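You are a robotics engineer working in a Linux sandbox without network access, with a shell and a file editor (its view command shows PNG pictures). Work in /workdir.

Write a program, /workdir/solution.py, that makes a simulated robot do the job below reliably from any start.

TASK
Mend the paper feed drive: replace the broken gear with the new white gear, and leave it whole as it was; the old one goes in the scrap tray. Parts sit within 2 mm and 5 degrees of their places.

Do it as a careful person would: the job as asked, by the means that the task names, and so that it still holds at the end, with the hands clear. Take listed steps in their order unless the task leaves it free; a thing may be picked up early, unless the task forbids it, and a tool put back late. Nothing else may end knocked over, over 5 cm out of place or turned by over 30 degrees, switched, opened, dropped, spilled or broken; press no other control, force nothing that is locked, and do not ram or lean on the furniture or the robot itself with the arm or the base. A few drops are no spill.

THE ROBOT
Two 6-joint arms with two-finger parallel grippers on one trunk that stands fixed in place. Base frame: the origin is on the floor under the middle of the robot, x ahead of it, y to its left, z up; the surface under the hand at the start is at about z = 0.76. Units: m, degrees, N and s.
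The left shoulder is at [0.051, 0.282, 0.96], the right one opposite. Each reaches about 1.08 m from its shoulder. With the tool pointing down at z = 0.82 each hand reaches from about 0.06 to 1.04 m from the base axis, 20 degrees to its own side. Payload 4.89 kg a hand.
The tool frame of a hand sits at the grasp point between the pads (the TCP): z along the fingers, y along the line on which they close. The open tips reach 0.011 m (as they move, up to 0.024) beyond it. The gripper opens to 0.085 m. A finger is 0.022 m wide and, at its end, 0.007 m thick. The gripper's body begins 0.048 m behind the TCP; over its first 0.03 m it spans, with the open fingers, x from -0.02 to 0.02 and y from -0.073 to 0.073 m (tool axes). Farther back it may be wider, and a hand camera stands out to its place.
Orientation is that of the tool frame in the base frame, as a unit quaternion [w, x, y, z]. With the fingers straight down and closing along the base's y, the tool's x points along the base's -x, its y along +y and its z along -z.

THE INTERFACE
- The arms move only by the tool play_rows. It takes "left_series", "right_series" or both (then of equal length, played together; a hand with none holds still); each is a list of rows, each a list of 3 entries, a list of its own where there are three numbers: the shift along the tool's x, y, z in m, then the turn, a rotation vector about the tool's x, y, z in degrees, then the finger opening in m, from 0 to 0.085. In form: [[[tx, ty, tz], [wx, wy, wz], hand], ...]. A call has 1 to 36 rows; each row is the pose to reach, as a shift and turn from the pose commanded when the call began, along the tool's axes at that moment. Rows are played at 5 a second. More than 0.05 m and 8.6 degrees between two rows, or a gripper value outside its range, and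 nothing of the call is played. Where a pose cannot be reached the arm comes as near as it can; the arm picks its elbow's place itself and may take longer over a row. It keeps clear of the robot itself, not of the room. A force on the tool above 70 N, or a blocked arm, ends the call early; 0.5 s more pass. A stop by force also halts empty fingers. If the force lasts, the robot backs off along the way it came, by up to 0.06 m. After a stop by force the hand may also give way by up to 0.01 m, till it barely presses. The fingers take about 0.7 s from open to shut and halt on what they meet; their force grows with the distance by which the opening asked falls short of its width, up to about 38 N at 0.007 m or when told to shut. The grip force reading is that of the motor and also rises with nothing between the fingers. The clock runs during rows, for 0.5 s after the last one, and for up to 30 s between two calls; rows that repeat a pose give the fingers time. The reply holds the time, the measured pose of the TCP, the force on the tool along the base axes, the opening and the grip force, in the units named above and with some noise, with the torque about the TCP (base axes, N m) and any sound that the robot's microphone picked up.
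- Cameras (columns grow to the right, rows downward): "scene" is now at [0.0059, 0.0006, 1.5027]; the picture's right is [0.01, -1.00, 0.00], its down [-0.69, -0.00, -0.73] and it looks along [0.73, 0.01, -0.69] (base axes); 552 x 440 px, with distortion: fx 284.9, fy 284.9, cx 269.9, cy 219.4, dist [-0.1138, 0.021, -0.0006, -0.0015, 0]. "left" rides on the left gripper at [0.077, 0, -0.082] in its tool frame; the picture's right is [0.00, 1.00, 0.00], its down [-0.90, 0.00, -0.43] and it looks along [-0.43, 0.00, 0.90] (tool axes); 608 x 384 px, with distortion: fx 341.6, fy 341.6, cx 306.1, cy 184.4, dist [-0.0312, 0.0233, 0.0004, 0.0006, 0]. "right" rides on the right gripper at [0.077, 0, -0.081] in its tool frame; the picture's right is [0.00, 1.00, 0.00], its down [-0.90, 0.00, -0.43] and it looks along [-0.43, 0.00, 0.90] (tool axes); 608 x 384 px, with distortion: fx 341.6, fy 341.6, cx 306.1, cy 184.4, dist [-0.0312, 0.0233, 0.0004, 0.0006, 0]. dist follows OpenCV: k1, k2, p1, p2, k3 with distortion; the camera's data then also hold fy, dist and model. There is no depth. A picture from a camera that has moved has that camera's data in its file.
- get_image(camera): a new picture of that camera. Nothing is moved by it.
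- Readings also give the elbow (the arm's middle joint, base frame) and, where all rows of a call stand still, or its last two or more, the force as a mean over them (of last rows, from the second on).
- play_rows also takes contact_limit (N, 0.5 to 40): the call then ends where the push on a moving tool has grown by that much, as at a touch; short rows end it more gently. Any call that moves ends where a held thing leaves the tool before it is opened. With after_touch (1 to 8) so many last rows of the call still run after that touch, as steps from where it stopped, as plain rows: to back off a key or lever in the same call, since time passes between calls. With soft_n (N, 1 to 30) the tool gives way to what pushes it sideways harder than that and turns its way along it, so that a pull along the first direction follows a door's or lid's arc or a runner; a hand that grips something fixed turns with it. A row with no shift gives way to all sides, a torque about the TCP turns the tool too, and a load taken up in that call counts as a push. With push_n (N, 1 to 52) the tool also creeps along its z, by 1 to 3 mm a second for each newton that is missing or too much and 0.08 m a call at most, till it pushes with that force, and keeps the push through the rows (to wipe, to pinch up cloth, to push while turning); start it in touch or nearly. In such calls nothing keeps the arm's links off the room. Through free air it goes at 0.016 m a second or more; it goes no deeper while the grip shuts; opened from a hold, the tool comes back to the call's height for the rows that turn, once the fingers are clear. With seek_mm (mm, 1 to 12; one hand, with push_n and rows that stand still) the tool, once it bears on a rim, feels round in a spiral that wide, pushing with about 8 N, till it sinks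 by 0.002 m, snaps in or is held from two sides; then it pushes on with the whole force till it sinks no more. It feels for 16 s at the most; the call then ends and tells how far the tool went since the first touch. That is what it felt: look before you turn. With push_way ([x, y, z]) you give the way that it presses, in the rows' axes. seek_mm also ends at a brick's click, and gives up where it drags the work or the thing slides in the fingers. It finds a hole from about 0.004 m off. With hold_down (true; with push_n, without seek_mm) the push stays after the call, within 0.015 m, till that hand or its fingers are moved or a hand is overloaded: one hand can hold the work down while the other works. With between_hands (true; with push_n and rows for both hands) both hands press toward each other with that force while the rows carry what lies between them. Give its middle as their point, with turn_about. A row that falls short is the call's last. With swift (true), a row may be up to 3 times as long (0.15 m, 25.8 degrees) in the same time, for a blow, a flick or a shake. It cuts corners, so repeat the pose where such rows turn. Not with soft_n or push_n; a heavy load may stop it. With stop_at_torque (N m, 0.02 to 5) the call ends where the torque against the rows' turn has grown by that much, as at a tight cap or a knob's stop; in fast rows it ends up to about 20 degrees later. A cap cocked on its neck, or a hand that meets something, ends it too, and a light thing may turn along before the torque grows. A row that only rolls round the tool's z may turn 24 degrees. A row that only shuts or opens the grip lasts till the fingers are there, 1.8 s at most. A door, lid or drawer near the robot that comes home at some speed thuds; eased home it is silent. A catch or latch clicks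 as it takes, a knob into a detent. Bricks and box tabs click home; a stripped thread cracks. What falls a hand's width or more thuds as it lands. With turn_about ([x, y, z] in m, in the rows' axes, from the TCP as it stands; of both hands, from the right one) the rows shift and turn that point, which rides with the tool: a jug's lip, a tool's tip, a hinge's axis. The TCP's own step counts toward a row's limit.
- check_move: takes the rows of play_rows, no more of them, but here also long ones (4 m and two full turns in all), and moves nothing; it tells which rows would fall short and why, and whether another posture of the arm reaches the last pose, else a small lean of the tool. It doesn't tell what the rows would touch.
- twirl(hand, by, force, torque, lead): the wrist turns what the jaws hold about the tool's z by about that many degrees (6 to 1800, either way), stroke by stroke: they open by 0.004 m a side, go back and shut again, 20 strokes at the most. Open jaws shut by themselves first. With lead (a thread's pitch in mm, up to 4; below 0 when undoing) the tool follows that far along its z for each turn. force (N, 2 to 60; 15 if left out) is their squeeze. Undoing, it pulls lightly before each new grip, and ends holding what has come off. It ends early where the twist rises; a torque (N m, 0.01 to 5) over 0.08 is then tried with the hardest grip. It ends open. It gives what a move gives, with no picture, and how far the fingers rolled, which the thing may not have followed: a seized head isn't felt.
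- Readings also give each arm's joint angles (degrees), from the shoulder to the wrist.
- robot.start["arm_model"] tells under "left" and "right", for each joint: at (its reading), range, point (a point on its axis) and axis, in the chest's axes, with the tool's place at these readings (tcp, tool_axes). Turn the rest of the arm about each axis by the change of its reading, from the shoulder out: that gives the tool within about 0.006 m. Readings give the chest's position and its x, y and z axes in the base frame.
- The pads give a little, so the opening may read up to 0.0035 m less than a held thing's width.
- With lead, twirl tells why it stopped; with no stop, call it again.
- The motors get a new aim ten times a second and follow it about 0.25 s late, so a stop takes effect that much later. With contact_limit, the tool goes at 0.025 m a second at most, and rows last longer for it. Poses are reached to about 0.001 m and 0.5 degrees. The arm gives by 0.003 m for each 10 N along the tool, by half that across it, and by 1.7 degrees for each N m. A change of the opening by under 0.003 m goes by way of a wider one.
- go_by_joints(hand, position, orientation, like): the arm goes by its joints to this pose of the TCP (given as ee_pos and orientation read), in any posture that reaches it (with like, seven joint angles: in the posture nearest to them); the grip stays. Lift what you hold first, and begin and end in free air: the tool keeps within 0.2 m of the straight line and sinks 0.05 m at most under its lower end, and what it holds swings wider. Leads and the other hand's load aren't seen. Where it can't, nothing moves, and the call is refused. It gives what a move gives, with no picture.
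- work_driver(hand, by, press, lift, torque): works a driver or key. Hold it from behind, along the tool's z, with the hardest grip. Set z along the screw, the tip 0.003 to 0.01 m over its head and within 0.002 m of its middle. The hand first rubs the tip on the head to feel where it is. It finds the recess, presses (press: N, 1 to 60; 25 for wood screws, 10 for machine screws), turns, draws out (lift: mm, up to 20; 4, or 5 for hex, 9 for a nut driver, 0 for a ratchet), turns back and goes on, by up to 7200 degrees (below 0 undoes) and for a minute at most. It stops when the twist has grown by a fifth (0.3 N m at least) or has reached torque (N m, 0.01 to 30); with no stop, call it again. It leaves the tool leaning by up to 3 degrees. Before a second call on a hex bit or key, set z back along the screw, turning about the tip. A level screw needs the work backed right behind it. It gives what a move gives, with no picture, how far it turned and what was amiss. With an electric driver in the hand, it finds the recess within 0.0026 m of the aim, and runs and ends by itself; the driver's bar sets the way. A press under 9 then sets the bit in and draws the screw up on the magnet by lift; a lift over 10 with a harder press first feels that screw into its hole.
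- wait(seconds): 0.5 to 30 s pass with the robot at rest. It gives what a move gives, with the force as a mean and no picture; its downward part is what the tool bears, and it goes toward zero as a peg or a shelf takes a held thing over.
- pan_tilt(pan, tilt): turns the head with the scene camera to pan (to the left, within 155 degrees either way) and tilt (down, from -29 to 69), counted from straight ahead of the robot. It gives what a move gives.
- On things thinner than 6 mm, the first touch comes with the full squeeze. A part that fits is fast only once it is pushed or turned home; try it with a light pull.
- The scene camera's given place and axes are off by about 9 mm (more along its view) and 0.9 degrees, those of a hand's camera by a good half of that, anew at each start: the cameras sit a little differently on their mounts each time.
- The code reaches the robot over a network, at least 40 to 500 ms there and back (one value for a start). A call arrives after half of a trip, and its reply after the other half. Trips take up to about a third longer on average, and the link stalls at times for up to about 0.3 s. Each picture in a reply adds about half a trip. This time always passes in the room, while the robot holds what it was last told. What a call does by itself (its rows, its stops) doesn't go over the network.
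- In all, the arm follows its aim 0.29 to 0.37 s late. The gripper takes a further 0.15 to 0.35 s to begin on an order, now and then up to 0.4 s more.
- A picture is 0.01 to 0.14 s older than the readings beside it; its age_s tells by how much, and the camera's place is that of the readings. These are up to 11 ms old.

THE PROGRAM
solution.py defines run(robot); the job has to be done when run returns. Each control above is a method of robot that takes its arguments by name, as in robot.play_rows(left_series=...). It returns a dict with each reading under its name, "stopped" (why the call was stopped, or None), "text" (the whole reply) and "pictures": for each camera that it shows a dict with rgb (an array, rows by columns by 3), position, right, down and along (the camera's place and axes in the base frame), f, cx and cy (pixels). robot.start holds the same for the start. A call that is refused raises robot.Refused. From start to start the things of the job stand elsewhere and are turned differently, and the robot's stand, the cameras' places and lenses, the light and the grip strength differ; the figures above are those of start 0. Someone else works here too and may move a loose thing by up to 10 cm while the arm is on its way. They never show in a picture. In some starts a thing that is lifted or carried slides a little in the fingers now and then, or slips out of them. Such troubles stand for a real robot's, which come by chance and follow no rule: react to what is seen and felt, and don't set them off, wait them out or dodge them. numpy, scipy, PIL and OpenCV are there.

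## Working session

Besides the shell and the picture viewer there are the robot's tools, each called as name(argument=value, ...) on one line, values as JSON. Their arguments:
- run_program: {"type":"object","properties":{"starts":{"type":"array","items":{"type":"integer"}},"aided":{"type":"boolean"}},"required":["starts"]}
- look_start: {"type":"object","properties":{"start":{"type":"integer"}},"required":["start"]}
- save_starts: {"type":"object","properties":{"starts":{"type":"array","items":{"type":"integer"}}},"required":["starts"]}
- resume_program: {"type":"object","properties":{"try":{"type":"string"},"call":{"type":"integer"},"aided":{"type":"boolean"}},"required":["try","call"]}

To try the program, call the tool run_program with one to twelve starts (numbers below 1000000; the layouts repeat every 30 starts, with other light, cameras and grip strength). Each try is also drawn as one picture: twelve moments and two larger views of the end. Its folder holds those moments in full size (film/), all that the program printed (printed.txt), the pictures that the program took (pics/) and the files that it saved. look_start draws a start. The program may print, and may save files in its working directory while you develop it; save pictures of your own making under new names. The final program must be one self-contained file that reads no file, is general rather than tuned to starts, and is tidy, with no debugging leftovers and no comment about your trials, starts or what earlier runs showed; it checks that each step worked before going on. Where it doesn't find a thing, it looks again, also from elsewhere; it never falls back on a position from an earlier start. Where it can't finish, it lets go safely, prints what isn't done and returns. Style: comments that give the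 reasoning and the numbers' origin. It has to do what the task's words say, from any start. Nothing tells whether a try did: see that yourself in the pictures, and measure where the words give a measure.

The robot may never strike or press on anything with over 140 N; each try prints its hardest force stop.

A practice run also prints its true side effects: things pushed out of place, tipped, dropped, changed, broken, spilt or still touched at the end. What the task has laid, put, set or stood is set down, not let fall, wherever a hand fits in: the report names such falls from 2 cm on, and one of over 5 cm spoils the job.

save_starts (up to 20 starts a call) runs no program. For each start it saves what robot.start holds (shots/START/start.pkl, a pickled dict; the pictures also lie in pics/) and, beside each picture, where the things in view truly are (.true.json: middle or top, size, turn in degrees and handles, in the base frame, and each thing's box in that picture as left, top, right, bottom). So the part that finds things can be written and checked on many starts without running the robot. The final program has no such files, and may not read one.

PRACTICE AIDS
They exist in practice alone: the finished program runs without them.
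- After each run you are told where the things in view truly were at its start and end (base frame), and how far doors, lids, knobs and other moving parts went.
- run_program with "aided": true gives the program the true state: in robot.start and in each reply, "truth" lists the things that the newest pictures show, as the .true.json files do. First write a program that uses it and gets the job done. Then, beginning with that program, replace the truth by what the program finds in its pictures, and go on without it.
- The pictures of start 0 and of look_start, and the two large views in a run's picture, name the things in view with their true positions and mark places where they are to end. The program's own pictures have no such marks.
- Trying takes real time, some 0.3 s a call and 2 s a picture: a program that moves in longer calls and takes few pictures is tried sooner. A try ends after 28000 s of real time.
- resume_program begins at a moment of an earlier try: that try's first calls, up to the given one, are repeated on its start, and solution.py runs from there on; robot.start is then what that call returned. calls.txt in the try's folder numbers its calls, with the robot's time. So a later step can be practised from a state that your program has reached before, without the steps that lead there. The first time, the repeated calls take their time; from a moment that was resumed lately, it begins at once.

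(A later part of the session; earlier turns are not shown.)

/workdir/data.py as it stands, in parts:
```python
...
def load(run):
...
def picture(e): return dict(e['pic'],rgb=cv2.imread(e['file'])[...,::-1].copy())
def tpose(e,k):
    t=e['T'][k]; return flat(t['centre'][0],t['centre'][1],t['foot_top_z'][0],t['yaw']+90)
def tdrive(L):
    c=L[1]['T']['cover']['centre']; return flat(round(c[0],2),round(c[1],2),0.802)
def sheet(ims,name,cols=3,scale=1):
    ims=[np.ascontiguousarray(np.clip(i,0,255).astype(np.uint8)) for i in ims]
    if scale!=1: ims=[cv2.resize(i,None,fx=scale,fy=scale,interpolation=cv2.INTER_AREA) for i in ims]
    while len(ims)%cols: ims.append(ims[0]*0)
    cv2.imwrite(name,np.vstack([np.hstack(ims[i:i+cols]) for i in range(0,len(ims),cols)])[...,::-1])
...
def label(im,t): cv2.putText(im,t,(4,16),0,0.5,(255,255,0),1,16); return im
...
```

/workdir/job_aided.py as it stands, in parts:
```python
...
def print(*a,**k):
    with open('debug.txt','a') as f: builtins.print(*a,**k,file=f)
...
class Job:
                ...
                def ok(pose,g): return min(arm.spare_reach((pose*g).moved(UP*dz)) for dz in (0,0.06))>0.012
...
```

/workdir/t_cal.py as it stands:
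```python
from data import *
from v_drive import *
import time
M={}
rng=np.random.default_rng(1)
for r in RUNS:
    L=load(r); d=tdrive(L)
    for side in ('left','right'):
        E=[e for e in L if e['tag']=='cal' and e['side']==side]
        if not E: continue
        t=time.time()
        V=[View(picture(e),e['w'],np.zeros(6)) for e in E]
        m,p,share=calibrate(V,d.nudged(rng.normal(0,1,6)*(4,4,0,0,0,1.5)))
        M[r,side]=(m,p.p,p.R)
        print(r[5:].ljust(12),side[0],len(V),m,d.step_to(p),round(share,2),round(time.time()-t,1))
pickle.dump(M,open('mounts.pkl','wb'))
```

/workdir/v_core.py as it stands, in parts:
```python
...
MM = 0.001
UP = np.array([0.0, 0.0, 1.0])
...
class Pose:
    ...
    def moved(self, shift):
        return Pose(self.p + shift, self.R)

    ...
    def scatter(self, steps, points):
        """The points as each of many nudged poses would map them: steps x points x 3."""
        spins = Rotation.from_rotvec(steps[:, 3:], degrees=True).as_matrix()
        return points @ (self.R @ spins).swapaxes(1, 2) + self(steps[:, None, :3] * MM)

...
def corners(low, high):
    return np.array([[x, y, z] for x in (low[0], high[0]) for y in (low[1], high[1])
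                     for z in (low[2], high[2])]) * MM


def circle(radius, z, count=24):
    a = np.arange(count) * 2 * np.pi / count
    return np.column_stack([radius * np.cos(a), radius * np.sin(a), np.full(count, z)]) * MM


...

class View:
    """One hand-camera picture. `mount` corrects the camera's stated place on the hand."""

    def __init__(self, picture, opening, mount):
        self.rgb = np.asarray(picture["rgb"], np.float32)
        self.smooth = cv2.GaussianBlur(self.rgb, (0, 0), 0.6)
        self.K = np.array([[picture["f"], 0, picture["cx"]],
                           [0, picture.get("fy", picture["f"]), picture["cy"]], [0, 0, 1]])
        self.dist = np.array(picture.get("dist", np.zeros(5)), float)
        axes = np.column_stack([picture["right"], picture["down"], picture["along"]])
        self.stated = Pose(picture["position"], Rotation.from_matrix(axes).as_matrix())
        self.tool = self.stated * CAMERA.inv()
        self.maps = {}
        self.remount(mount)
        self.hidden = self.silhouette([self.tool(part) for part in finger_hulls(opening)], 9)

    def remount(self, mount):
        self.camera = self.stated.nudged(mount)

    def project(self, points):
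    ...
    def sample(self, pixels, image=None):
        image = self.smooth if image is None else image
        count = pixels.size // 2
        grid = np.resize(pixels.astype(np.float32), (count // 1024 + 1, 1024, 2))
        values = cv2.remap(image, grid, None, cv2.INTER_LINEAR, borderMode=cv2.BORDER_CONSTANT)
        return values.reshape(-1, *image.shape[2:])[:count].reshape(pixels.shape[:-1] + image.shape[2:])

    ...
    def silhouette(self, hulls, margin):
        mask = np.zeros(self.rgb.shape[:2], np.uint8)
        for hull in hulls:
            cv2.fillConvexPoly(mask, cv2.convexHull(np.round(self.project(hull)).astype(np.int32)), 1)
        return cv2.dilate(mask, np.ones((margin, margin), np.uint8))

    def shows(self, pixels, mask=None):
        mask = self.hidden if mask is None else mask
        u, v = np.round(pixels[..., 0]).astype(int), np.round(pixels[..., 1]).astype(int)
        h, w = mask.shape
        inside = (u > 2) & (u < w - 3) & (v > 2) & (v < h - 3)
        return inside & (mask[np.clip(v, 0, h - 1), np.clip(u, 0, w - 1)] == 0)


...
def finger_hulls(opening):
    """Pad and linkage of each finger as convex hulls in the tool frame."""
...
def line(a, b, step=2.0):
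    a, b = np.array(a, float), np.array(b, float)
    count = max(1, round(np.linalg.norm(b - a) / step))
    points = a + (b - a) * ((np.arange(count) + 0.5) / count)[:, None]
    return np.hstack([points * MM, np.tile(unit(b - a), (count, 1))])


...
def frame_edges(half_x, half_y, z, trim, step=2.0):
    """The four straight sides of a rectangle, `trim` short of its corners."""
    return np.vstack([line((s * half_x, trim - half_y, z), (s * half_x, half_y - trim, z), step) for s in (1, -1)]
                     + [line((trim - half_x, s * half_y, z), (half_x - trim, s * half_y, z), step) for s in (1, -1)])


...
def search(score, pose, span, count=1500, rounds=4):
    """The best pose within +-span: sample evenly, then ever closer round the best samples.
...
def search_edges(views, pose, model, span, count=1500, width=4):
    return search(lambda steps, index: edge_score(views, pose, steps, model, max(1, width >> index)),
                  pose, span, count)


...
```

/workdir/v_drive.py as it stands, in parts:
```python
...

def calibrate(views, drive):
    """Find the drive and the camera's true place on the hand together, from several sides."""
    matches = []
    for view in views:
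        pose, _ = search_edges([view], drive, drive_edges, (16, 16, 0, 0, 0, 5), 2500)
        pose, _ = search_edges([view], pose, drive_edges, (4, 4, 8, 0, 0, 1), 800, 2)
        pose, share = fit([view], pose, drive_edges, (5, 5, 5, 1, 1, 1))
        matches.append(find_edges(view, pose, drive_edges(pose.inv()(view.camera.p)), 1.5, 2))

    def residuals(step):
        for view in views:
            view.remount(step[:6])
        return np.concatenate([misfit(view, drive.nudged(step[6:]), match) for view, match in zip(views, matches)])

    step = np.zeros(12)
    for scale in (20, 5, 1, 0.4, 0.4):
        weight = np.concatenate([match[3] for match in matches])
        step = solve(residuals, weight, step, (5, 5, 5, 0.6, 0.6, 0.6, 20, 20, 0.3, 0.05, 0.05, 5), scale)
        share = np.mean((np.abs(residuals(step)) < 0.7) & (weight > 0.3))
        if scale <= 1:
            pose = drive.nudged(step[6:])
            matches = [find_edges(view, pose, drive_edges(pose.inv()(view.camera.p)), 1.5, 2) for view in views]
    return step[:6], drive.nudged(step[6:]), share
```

View /workdir/pics/z2.png

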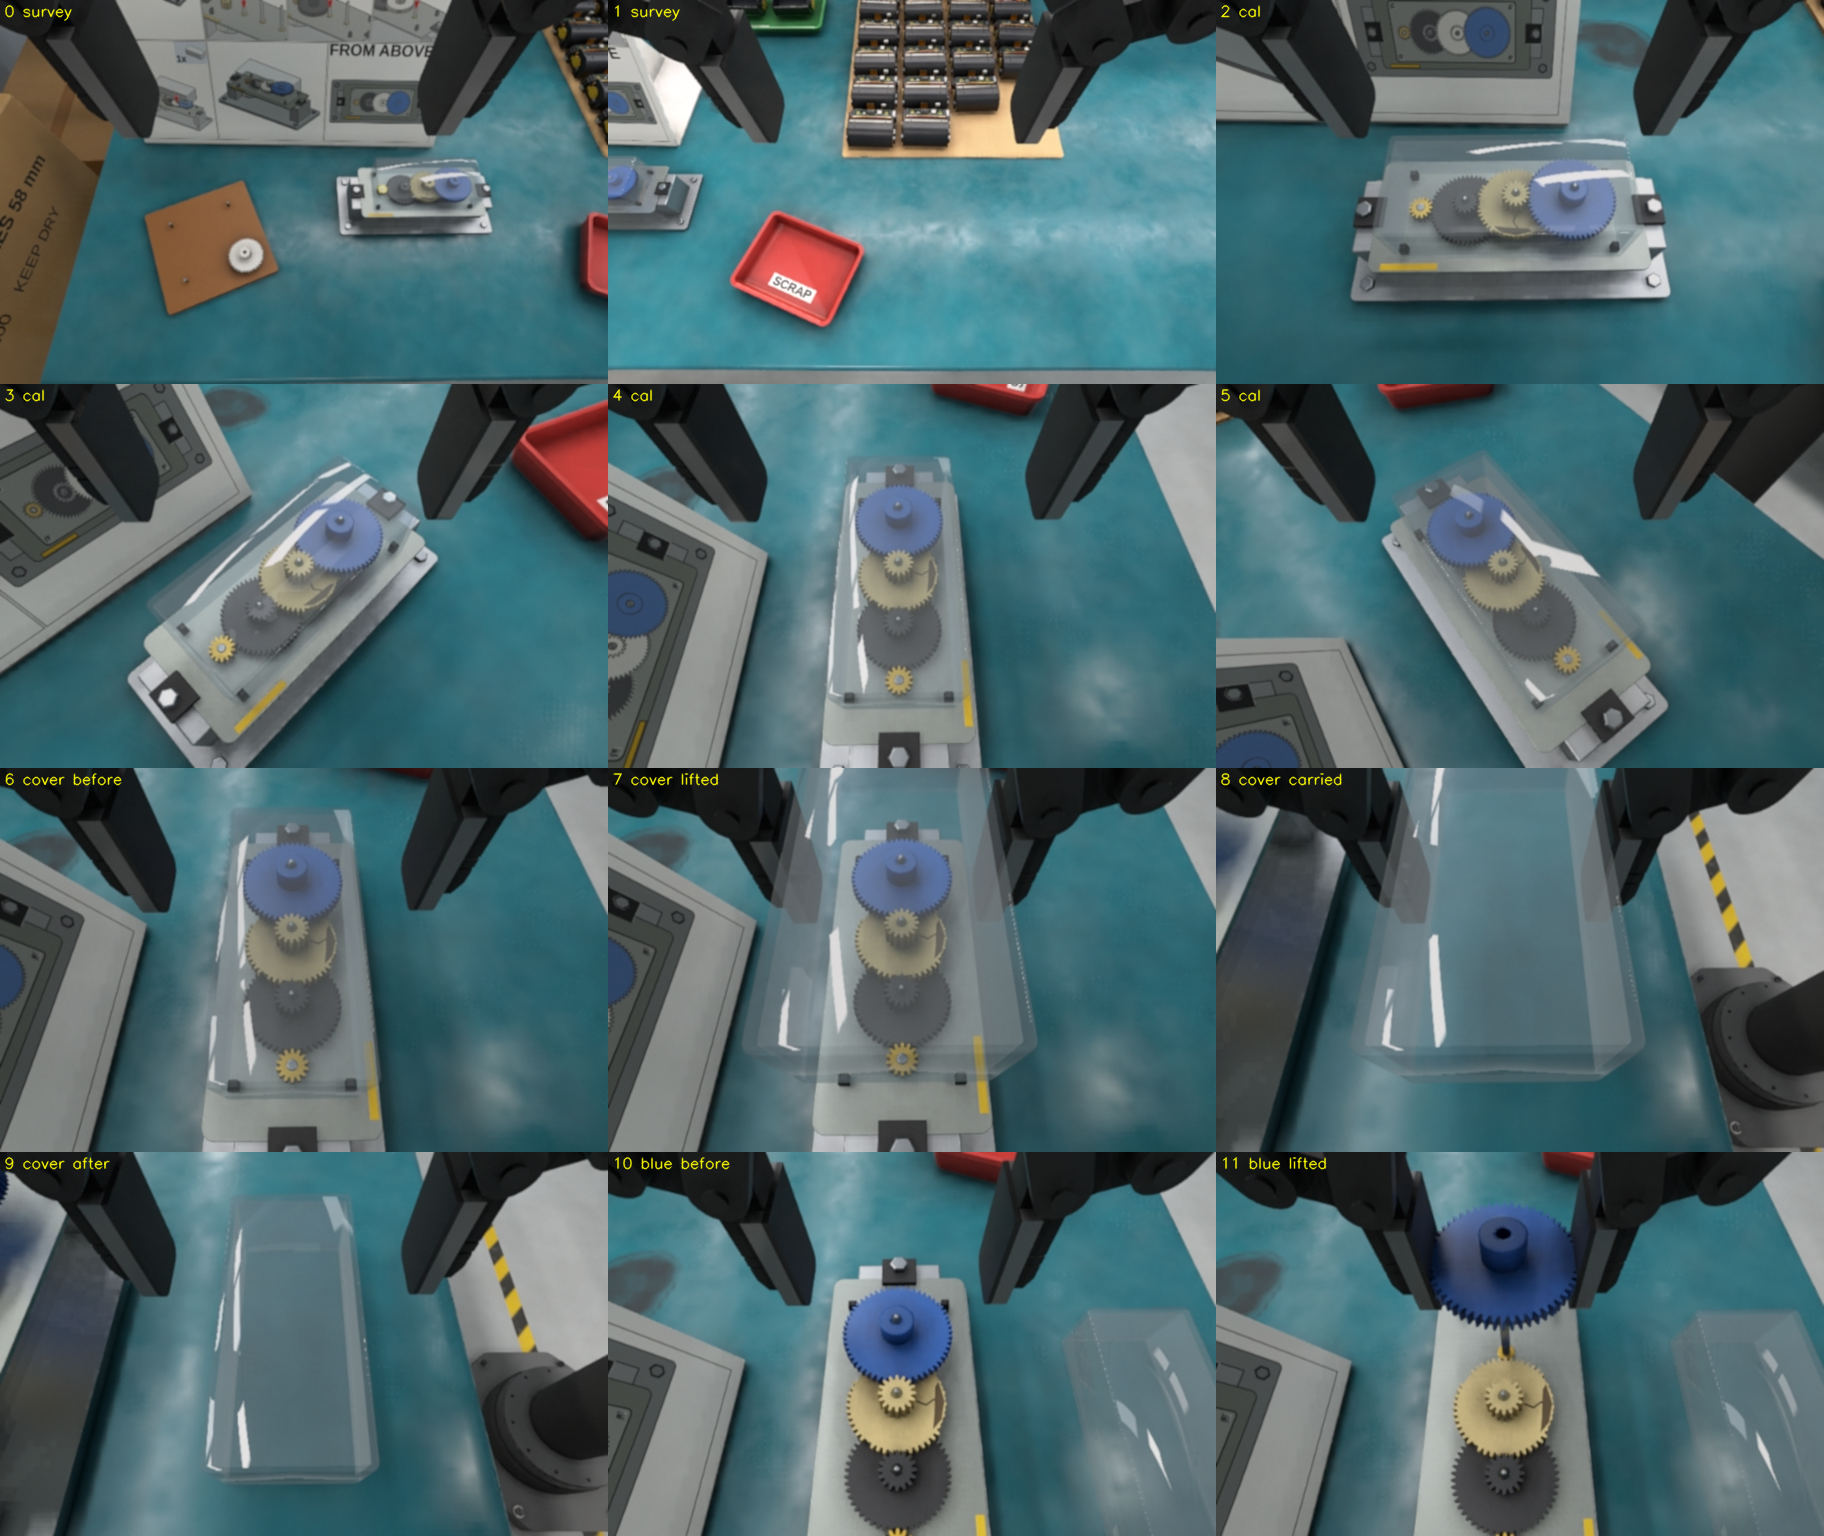

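View /workdir/pics/z3.png

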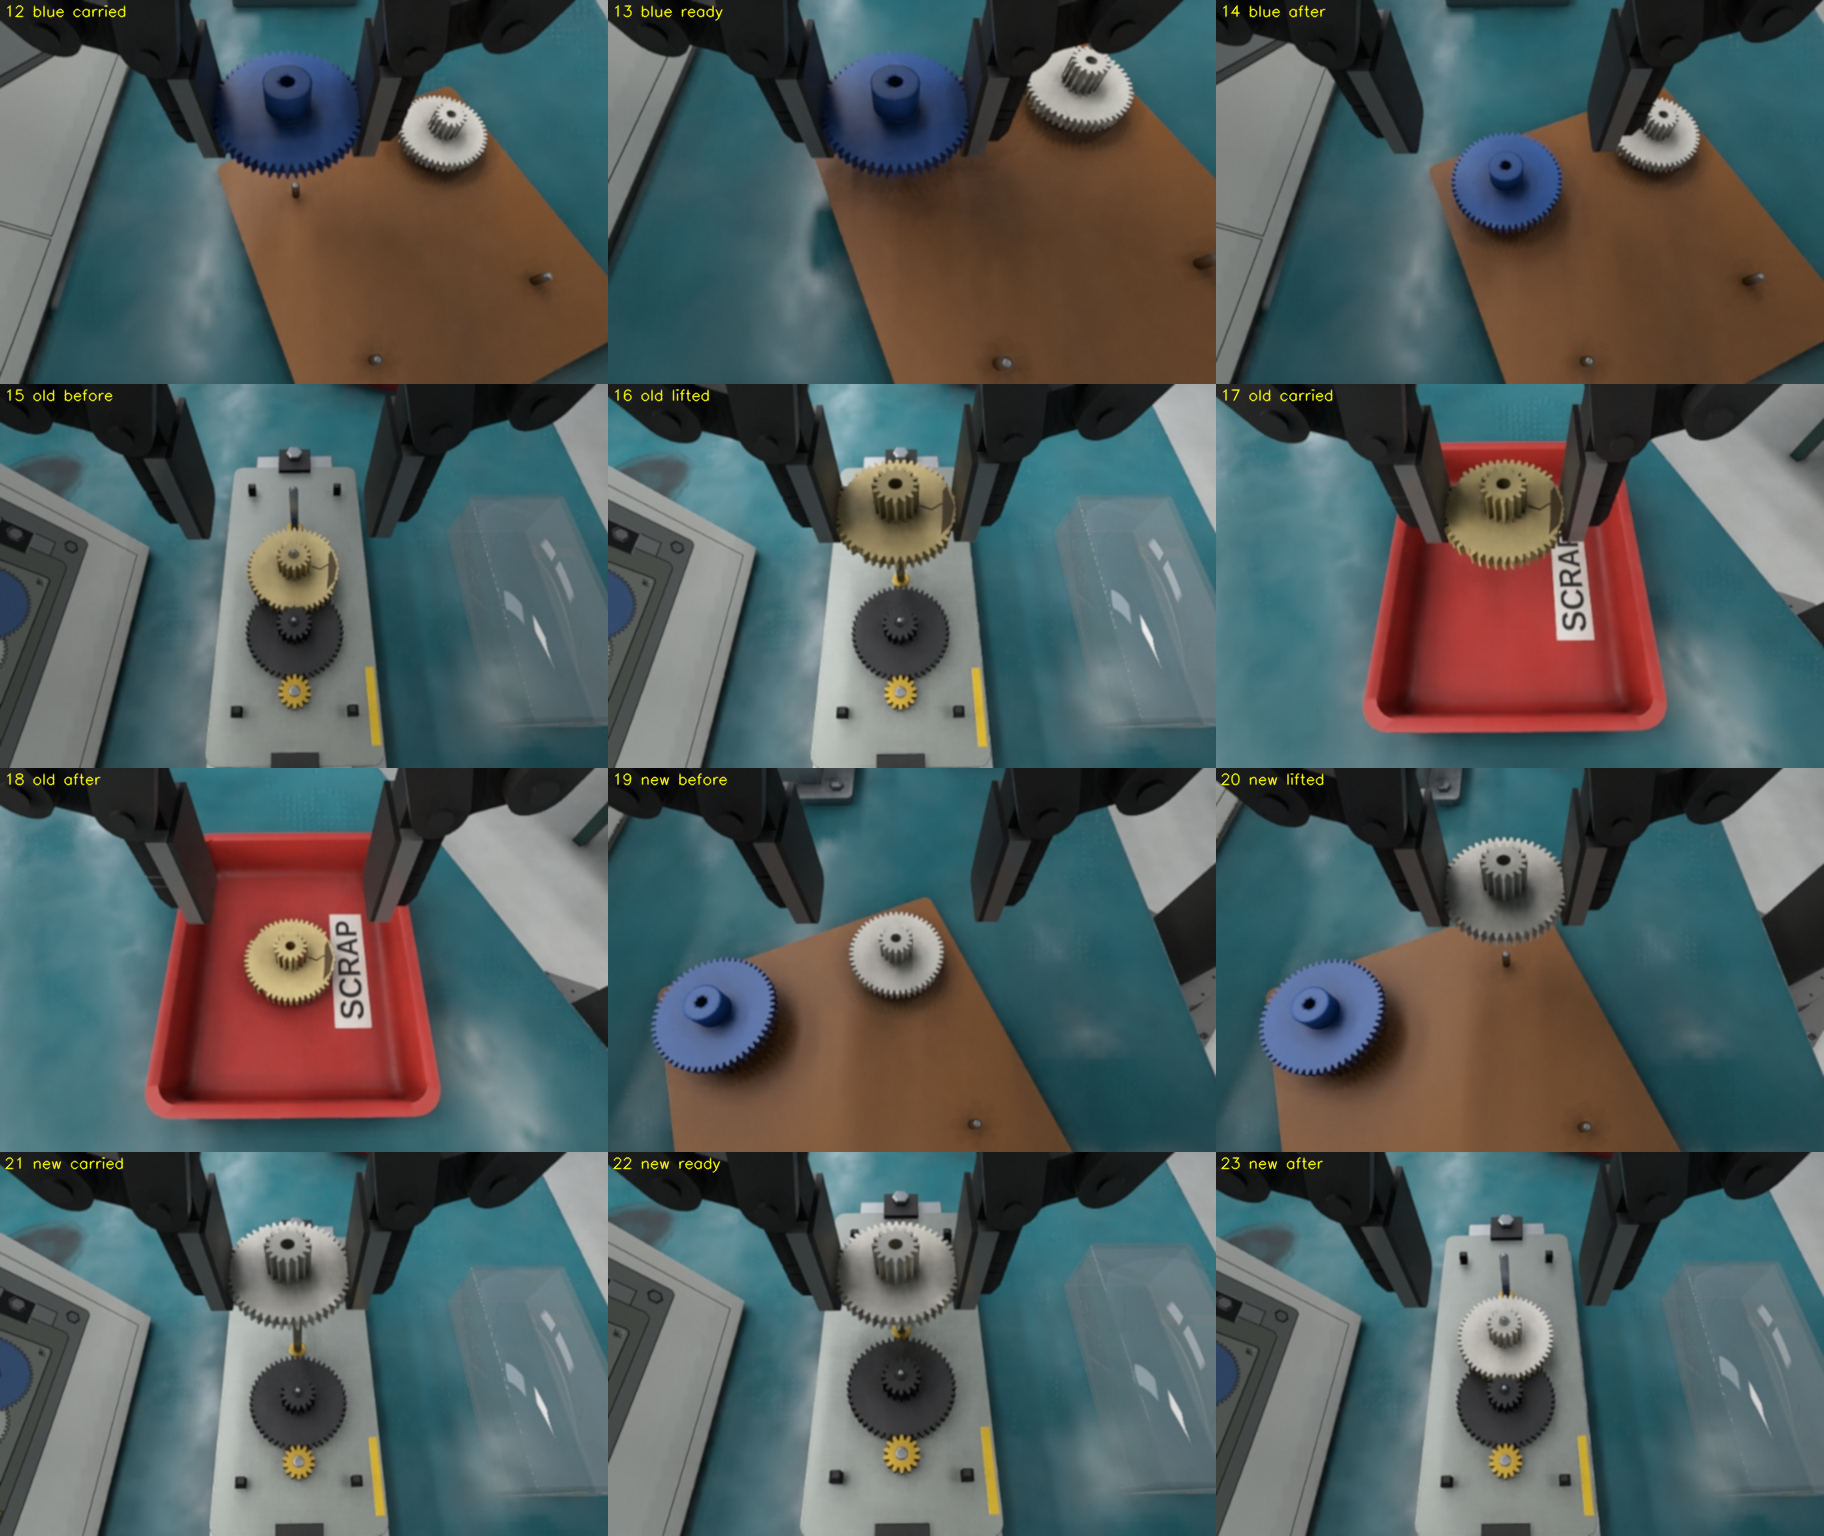

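```bash
cd /workdir && cat > z4.py <<'E'
from data import *
import colorsys
def pts(*a): return np.array(a,float)*MM
G={'blue':circle(15,19)+pts(0,-32.5,0),'old':(circle(14,12.7)+pts(0,-3.7,0))[1:12],'black':(circle(13,6)+pts(0,22.8,0))[1:12],
'brass':circle(4,5)+pts(0,48.4,0),'label':pts(*[(-31.8,y,0) for y in range(44,66,2)]),'clamp':pts((-6,73,2.7),(6,73,2.7),(6,85,2.7),(-6,85,2.7),(-6,-73,2.7),(6,-73,2.7)),
'plate':pts(*[(x,y,0) for x in (-20,20) for y in (66,68,70)]),'table':pts(*[(x,y,-42) for x in (-70,) for y in (-50,0,50)])}
from collections import defaultdict
R=defaultdict(list)
M=pickle.load(open('mounts.pkl','rb'))
good=[k for k in M if np.abs(tdrive(load(k[0])).p-M[k][1]).max()<0.0017]
print(len(good))
for r,side in good:
    L=load(r); d=tdrive(L)
    for e in L:
        if e['side']!=side: continue
        v=View(picture(e),e['w'],M[r,side][0])
        if e['tag']=='cal':
            for k,P in G.items():
                px=v.project(d(P)); ok=v.shows(px)
                if ok.sum()>2: R[k].append(np.median(v.sample(px[ok]),0))
        for k,rad,z in (('blue',15,18),('old',13,11.7),('new',13,11.7),('board',25,0),('tray',20,4)):
            if k in e['seen'] and e['T'][k] and (e['tag'].endswith(('before','after')) and e['tag'].split()[0] in (k,'new') or e['tag']=='survey' and k in('board','tray','new')):
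                p=tpose(e,k)
                if k=='board': p=p.moved(UP*0.006)
                px=v.project(p(circle(rad,z))); ok=v.shows(px)
                if ok.sum()>12: R[k+'*'].append(np.median(v.sample(px[ok]),0))
for k,c in R.items():
    c=np.array(c); h=np.array([colorsys.rgb_to_hsv(*x) for x in c]); h[:,0]=(h[:,0]*360+30)%360-30
    print(k.ljust(7),len(c),np.median(c,0).round(),'hue',np.percentile(h[:,0],[0,5,50,95,100]).round(),'sat',np.percentile(h[:,1],[0,5,50,95,100]),'val',np.percentile(h[:,2],[0,5,50,95,100]).round())
E
python z4.py
```

```text
15
new*    30 [196. 194. 192.] hue [ 36.  37.  97. 209. 214.] sat [0.02 0.02 0.05 0.08 0.09] val [167. 170. 198. 243. 246.]
board*  21 [138.  97.  64.] hue [23. 23. 26. 29. 29.] sat [0.37 0.39 0.5  0.62 0.64] val [104. 112. 138. 169. 169.]
blue    55 [111. 133. 167.] hue [ 77. 109. 220. 222. 223.] sat [0.05 0.05 0.35 0.46 0.5 ] val [132. 142. 169. 210. 246.]
old     55 [167. 160. 130.] hue [45. 45. 50. 73. 76.] sat [0.09 0.09 0.2  0.32 0.34] val [123. 133. 167. 211. 238.]
black   55 [85. 89. 94.] hue [158. 189. 211. 221. 227.] sat [0.04 0.04 0.1  0.19 0.21] val [ 42.  50.  94. 120. 129.]
brass   55 [166. 156.  96.] hue [44. 45. 50. 59. 63.] sat [0.19 0.22 0.42 0.61 0.63] val [ 90.  94. 166. 213. 228.]
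label   55 [176. 153.  61.] hue [46. 46. 49. 64. 74.] sat [0.09 0.17 0.67 0.8  0.83] val [121. 126. 176. 227. 251.]
clamp   55 [59. 61. 64.] hue [-20. 111. 212. 240. 278.] sat [0.01 0.02 0.11 0.2  0.22] val [ 41.  47.  64.  98. 105.]
plate   55 [124. 135. 140.] hue [ 80.  99. 184. 203. 205.] sat [0.03 0.04 0.1  0.15 0.21] val [ 90. 105. 141. 181. 204.]
table   54 [ 42.  87. 100.] hue [-29.  -2. 191. 196. 196.] sat [0.   0.26 0.62 0.69 0.74] val [ 65.  83. 108. 150. 162.]
blue*   47 [ 62.  95. 160.] hue [218. 218. 220. 221. 222.] sat [0.39 0.5  0.61 0.71 0.72] val [126. 132. 160. 194. 212.]
old*    24 [188. 168. 126.] hue [40. 41. 45. 51. 53.] sat [0.24 0.26 0.34 0.38 0.38] val [160. 162. 188. 215. 227.]
tray*   14 [191.  96.  98.] hue [-3. -3.  1. 31. 42.] sat [0.28 0.4  0.52 0.69 0.73] val [108. 112. 191. 218. 226.]
```

```bash
cd /workdir && python - <<'E'
s=open('v_core.py').read()
s=s.replace('''        self.maps = {}
        self.remount(mount)
        self.hidden = self.silhouette([self.tool(part) for part in finger_hulls(opening)], 9)
''','''        self.maps = {}
        self.remount(mount)
        self.hidden = self.silhouette([self.tool(part) for part in finger_hulls(opening)], 9)
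        self.tints = np.dstack([tint(cv2.GaussianBlur(self.rgb, (0, 0), 1.5)), 1 - self.hidden]).astype(np.float32)
''')
s=s.replace('''class View:
''','''def tint(rgb):
    """Log colour ratios and, weighted less, log brightness: light and cast only add to them."""
    r, g, b = np.moveaxis(np.log(np.asarray(rgb, np.float32) + 8), -1, 0)
    return np.stack([r - g, b - (r + g) / 2, 0.15 * (r + g + b)], -1)


class View:
''')
s+='''

# ---------------------------------------------------------------- fitting colour models
# A colour model is rows of six numbers too: a point on the thing or beside it, and its tint.

def paint(rgb, *points):
    points = np.vstack(points)[:, :3]
    return np.hstack([points, np.tile(tint(rgb), (len(points), 1))])


def colour_score(views, pose, steps, colours):
    """Correlation of the model's tints with the pictures', for each nudged pose."""
    wanted = colours[:, 3:] - colours[:, 3:].mean(0)
    total = np.zeros(len(steps))
    for view in views:
        for i in range(0, len(steps), 2000):
            found = view.sample(view.project(pose.scatter(steps[i:i + 2000], colours[:, :3])), view.tints)
            seen = found[..., 3:]
            found = seen * (found[..., :3] - (seen * found[..., :3]).sum(1, keepdims=True) / (seen.sum(1, keepdims=True) + 1e-6))
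            # The floor under the picture's variance keeps plain patches from scoring by their grain.
            spread = (found ** 2).sum((1, 2)) + 0.1 * (wanted ** 2).sum()
            total[i:i + 2000] += (found * wanted).sum((1, 2)) / np.sqrt(spread * (wanted ** 2).sum())
    return total / len(views)


def search_colours(views, pose, colours, span, count=1500):
    return search(lambda steps, _: colour_score(views, pose, steps, colours), pose, span, count)
'''
open('v_core.py','w').write(s)
s=open('v_drive.py').read()
s=s.replace('''def calibrate''','''TABLE_RGB = (42, 97, 110)


def at(y, points):
    return points + (0, y * MM, 0)


DRIVE_COLOURS = np.vstack([
    paint((100, 125, 175), at(-32.5, circle(19, 19, 20)), at(-32.5, circle(13, 19, 10))),
    paint((170, 160, 125), at(-3.7, circle(16.5, 12.7, 20))[:11], at(-3.7, circle(4, 23, 6))),
    paint((80, 84, 88), at(22.8, circle(17, 6, 20))[:11], at(22.8, circle(4, 12, 6))),
    paint((170, 155, 90), at(48.4, circle(3.8, 5, 8))),
    paint((180, 155, 60), line((-31.8, 40, 0), (-31.8, 68, 0), 3)),
    paint((55, 57, 60), corners((-6.5, 73, 2.7), (6.5, 85, 2.7)), corners((-6.5, -85, 2.7), (6.5, -73, 2.7))),
    paint((130, 138, 140), frame_edges(26, 67, 0, 0, 10))])


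def calibrate''')
s=s.replace('''        pose, _ = search_edges([view], drive, drive_edges, (16, 16, 0, 0, 0, 5), 2500)
        pose, _ = search_edges([view], pose, drive_edges, (4, 4, 8, 0, 0, 1), 800, 2)
''','''        pose, _ = search_colours([view], drive, DRIVE_COLOURS, (20, 20, 0, 0, 0, 5))
        pose, _ = search_edges([view], pose, drive_edges, (3, 3, 8, 0, 0, 2), 1500, 2)
''')
open('v_drive.py','w').write(s)
E
python t_cal.py
```

```text
011_start1   l 4 [-4.01  1.42  5.35 -0.81 -0.07  0.09] [-0.9  -0.18  0.02  0.    0.    0.58] 0.77 0.9
011_start2   l 3 [ 0.88  3.51 -3.59 -0.07  0.17  0.09] [-0.13 -1.07 -0.03 -0.    0.    0.08] 0.89 0.6
011_start2   r 4 [-2.61  3.4  11.83  0.52  0.09  0.24] [-0.28 -0.25  0.03 -0.   -0.01  0.31] 0.89 0.7
013_start3   l 4 [-0.97 -1.29  4.94 -0.27 -0.22 -0.14] [-0.95  0.    0.02  0.    0.   -0.49] 0.79 0.7
013_start4   l 3 [ 1.1   1.51 -2.76  0.15  0.33  0.12] [-0.69  0.07 -0.02 -0.   -0.    0.22] 0.89 0.5
013_start5   l 4 [ 2.   -0.77 -8.25  0.12 -0.07 -0.05] [ 0.72 -0.76 -0.03  0.01  0.   -0.35] 0.75 0.7
013_start5   r 4 [ 1.76  4.21  3.18  0.53  0.03 -0.07] [-0.   -0.16  0.    0.01 -0.01 -0.17] 0.86 0.7
013_start6   l 4 [ 0.49 -1.06  9.12 -0.38  0.06  0.06] [-0.06 -1.01  0.03  0.    0.   -0.46] 0.73 0.7
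013_start7   l 4 [ 1.38 -0.9  -6.34  0.    0.08  0.05] [ 0.78 -0.48 -0.02  0.01  0.   -0.3 ] 0.79 0.8
013_start8   l 4 [-5.69  0.45 -0.34 -0.25 -0.27  0.04] [-0.31 -0.42 -0.    0.01  0.    0.43] 0.88 0.8
013_start9   l 4 [ 4.67 -3.32 -6.43 -0.37  0.24  0.01] [ 1.35 -0.22 -0.02  0.01 -0.    0.02] 0.75 0.8
013_start10  l 4 [ 2.25 -0.7  -7.14 -0.25  0.19  0.08] [-0.41  0.31 -0.02  0.    0.    0.3 ] 0.8 0.8
014_start11  l 4 [ 1.15 -3.09 -4.54  0.06  0.38  0.22] [-0.44 -0.55 -0.01  0.    0.   -0.17] 0.8 0.8
014_start11  r 4 [ 1.96 -0.58  0.66 -0.72 -0.26 -0.1 ] [-0.53  0.71  0.   -0.   -0.   -0.11] 0.86 0.8
014_start12  r 4 [ 3.33 -0.07 11.02 -0.49  0.26  0.02] [ 0.32 -0.85  0.04 -0.   -0.   -0.14] 0.8 0.8
014_start13  l 4 [ 6.68  3.9  -2.62 -0.2   0.25  0.01] [-0.44 -0.59 -0.01  0.   -0.   -0.14] 0.9 0.8
014_start14  r 3 [ 0.9  -4.9  -5.91  0.37  0.18 -0.01] [ 0.93  0.46 -0.01 -0.   -0.   -0.08] 0.81 0.6
014_start15  l 4 [-1.51  1.78 -7.17  0.07 -0.29 -0.04] [ 0.5  -0.11 -0.03  0.    0.   -0.53] 0.84 0.7
014_start16  l 4 [ 0.26  2.07 -4.67 -0.15 -0.42 -0.28] [-0.53 -0.55 -0.02 -0.   -0.    0.17] 0.83 0.7
014_start17  l 3 [-3.84 -1.93  5.63 -0.51 -0.04  0.02] [-0.33  0.38  0.03  0.   -0.    0.22] 0.83 0.5
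014_start17  r 4 [ 2.68 -3.29  5.68  0.12 -0.16 -0.13] [ 0.74  0.09  0.02 -0.   -0.    0.03] 0.85 0.7
014_start18  l 3 [ 1.83 -0.11 -5.51 -0.58 -0.13 -0.14] [ 0.22 -0.35 -0.03  0.   -0.   -0.53] 0.87 0.5
014_start18  r 4 [ 2.44 -4.05 -5.87  0.15 -0.03 -0.09] [-0.36 -0.76 -0.01  0.   -0.   -0.65] 0.92 0.8
014_start19  l 4 [ 3.96 -0.69  4.33 -0.08  0.26  0.  ] [-0.37  0.21  0.02 -0.   -0.   -0.07] 0.84 0.7
014_start30  l 4 [ 3.11  4.39  3.07  0.11 -0.24 -0.12] [-0.28  0.33  0.    0.    0.    0.08] 0.8 0.7
014_start30  r 4 [ 0.33 -1.07  1.51  0.21  0.75  0.27] [ 0.68 -0.42  0.01 -0.01 -0.01  0.15] 0.81 0.7
014_start31  l 4 [ 2.04  7.73 -4.29  0.1  -0.07 -0.05] [ 0.7   0.   -0.03  0.    0.    0.16] 0.76 0.7
014_start32  l 3 [ 1.43 -0.91  3.82 -0.18  0.4   0.14] [ 0.7  -0.32 -0.01 -0.   -0.    0.43] 0.84 0.5
014_start32  r 4 [ -1.23  -0.59 -10.47   0.14   0.1    0.11] [ 0.33 -0.76 -0.03 -0.01 -0.01  0.18] 0.82 0.8
```

```bash
cd /workdir && cat > z5.py <<'E'
import json,glob
for k in range(20):
    T={}
    for f in glob.glob(f'shots/{k}/pics/*.true.json'):
        j=json.load(open(f))
        for t in (j if isinstance(j,list) else j.get('things',j)): T[t['name']]=t
    if k==0:
        for t in T.values(): print(t)
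    print(k,*['%s %s %s'%(n[:5],T[n]['centre'][:2],T[n].get('yaw')) for n in ('clear gear cover','gear peg board','scrap tray','white gear') if n in T])
E
python z5.py; python - <<'E'
import sys; sys.path.insert(0,'/workdir')
import os; os.chdir('/workdir')
from data import *
ims=[cv2.imread(f'shots/{k}/pics/000_scene.png')[40:300,60:500,::-1] for k in range(20)]
sheet([label(np.ascontiguousarray(i),str(k)) for k,i in enumerate(ims)],'pics/z2.png',4)
E
```

```text
{'name': 'black gear', 'centre': [0.79, 0.043, 0.81], 'size': [0.039, 0.039, 0.014], 'yaw': -90.0, 'tilt': 0, 'foot_top_z': [0.803, 0.817]}
{'name': 'white gear', 'centre': [0.672, 0.172, 0.777], 'size': [0.039, 0.039, 0.022], 'yaw': -71.0, 'tilt': 0, 'foot_top_z': [0.766, 0.788], 'box': [235, 200, 265, 226]}
{'name': 'blue gear', 'centre': [0.79, -0.012, 0.816], 'size': [0.044, 0.044, 0.027], 'yaw': -90.0, 'tilt': 0, 'foot_top_z': [0.803, 0.83], 'box': [113, 282, 137, 299]}
{'name': 'clear gear cover', 'centre': [0.79, 0.02, 0.82], 'size': [0.12, 0.054, 0.036], 'yaw': -90.0, 'tilt': 0, 'foot_top_z': [0.802, 0.838], 'box': [101, 274, 196, 318]}
{'name': 'broken gear', 'centre': [0.79, 0.016, 0.814], 'size': [0.039, 0.039, 0.022], 'yaw': -90.0, 'tilt': 0, 'foot_top_z': [0.803, 0.825]}
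{'name': 'scrap tray', 'centre': [0.721, -0.245, 0.772], 'size': [0.13, 0.1, 0.024], 'yaw': -92.0, 'tilt': 0, 'foot_top_z': [0.76, 0.784], 'box': [-11, 210, 38, 271]}
{'name': 'gear peg board', 'centre': [0.695, 0.22, 0.768], 'size': [0.136, 0.136, 0.016], 'yaw': -71.0, 'tilt': 0, 'foot_top_z': [0.76, 0.776], 'box': [225, 171, 339, 268]}
0 clear [0.79, 0.02] -90.0 gear  [0.695, 0.22] -71.0 scrap [0.721, -0.245] -92.0 white [0.672, 0.172] -71.0
1 clear [0.74, 0.12] -90.0 gear  [0.69, 0.383] -68.0 scrap [0.647, -0.141] -112.0 white [0.669, 0.334] -68.0
2 clear [0.84, -0.03] -90.0 gear  [0.769, 0.231] -78.0 scrap [0.786, -0.324] -109.0 white [0.74, 0.186] -78.0Traceback (most recent call last):
  File "/workdir/z5.py", line 9, in <module>
    print(k,*['%s %s %s'%(n[:5],T[n]['centre'][:2],T[n].get('yaw')) for n in ('clear gear cover','gear peg board','scrap tray','white gear') if n in T])
                                ~~~~^^^^^^^^^^
KeyError: 'centre'
```

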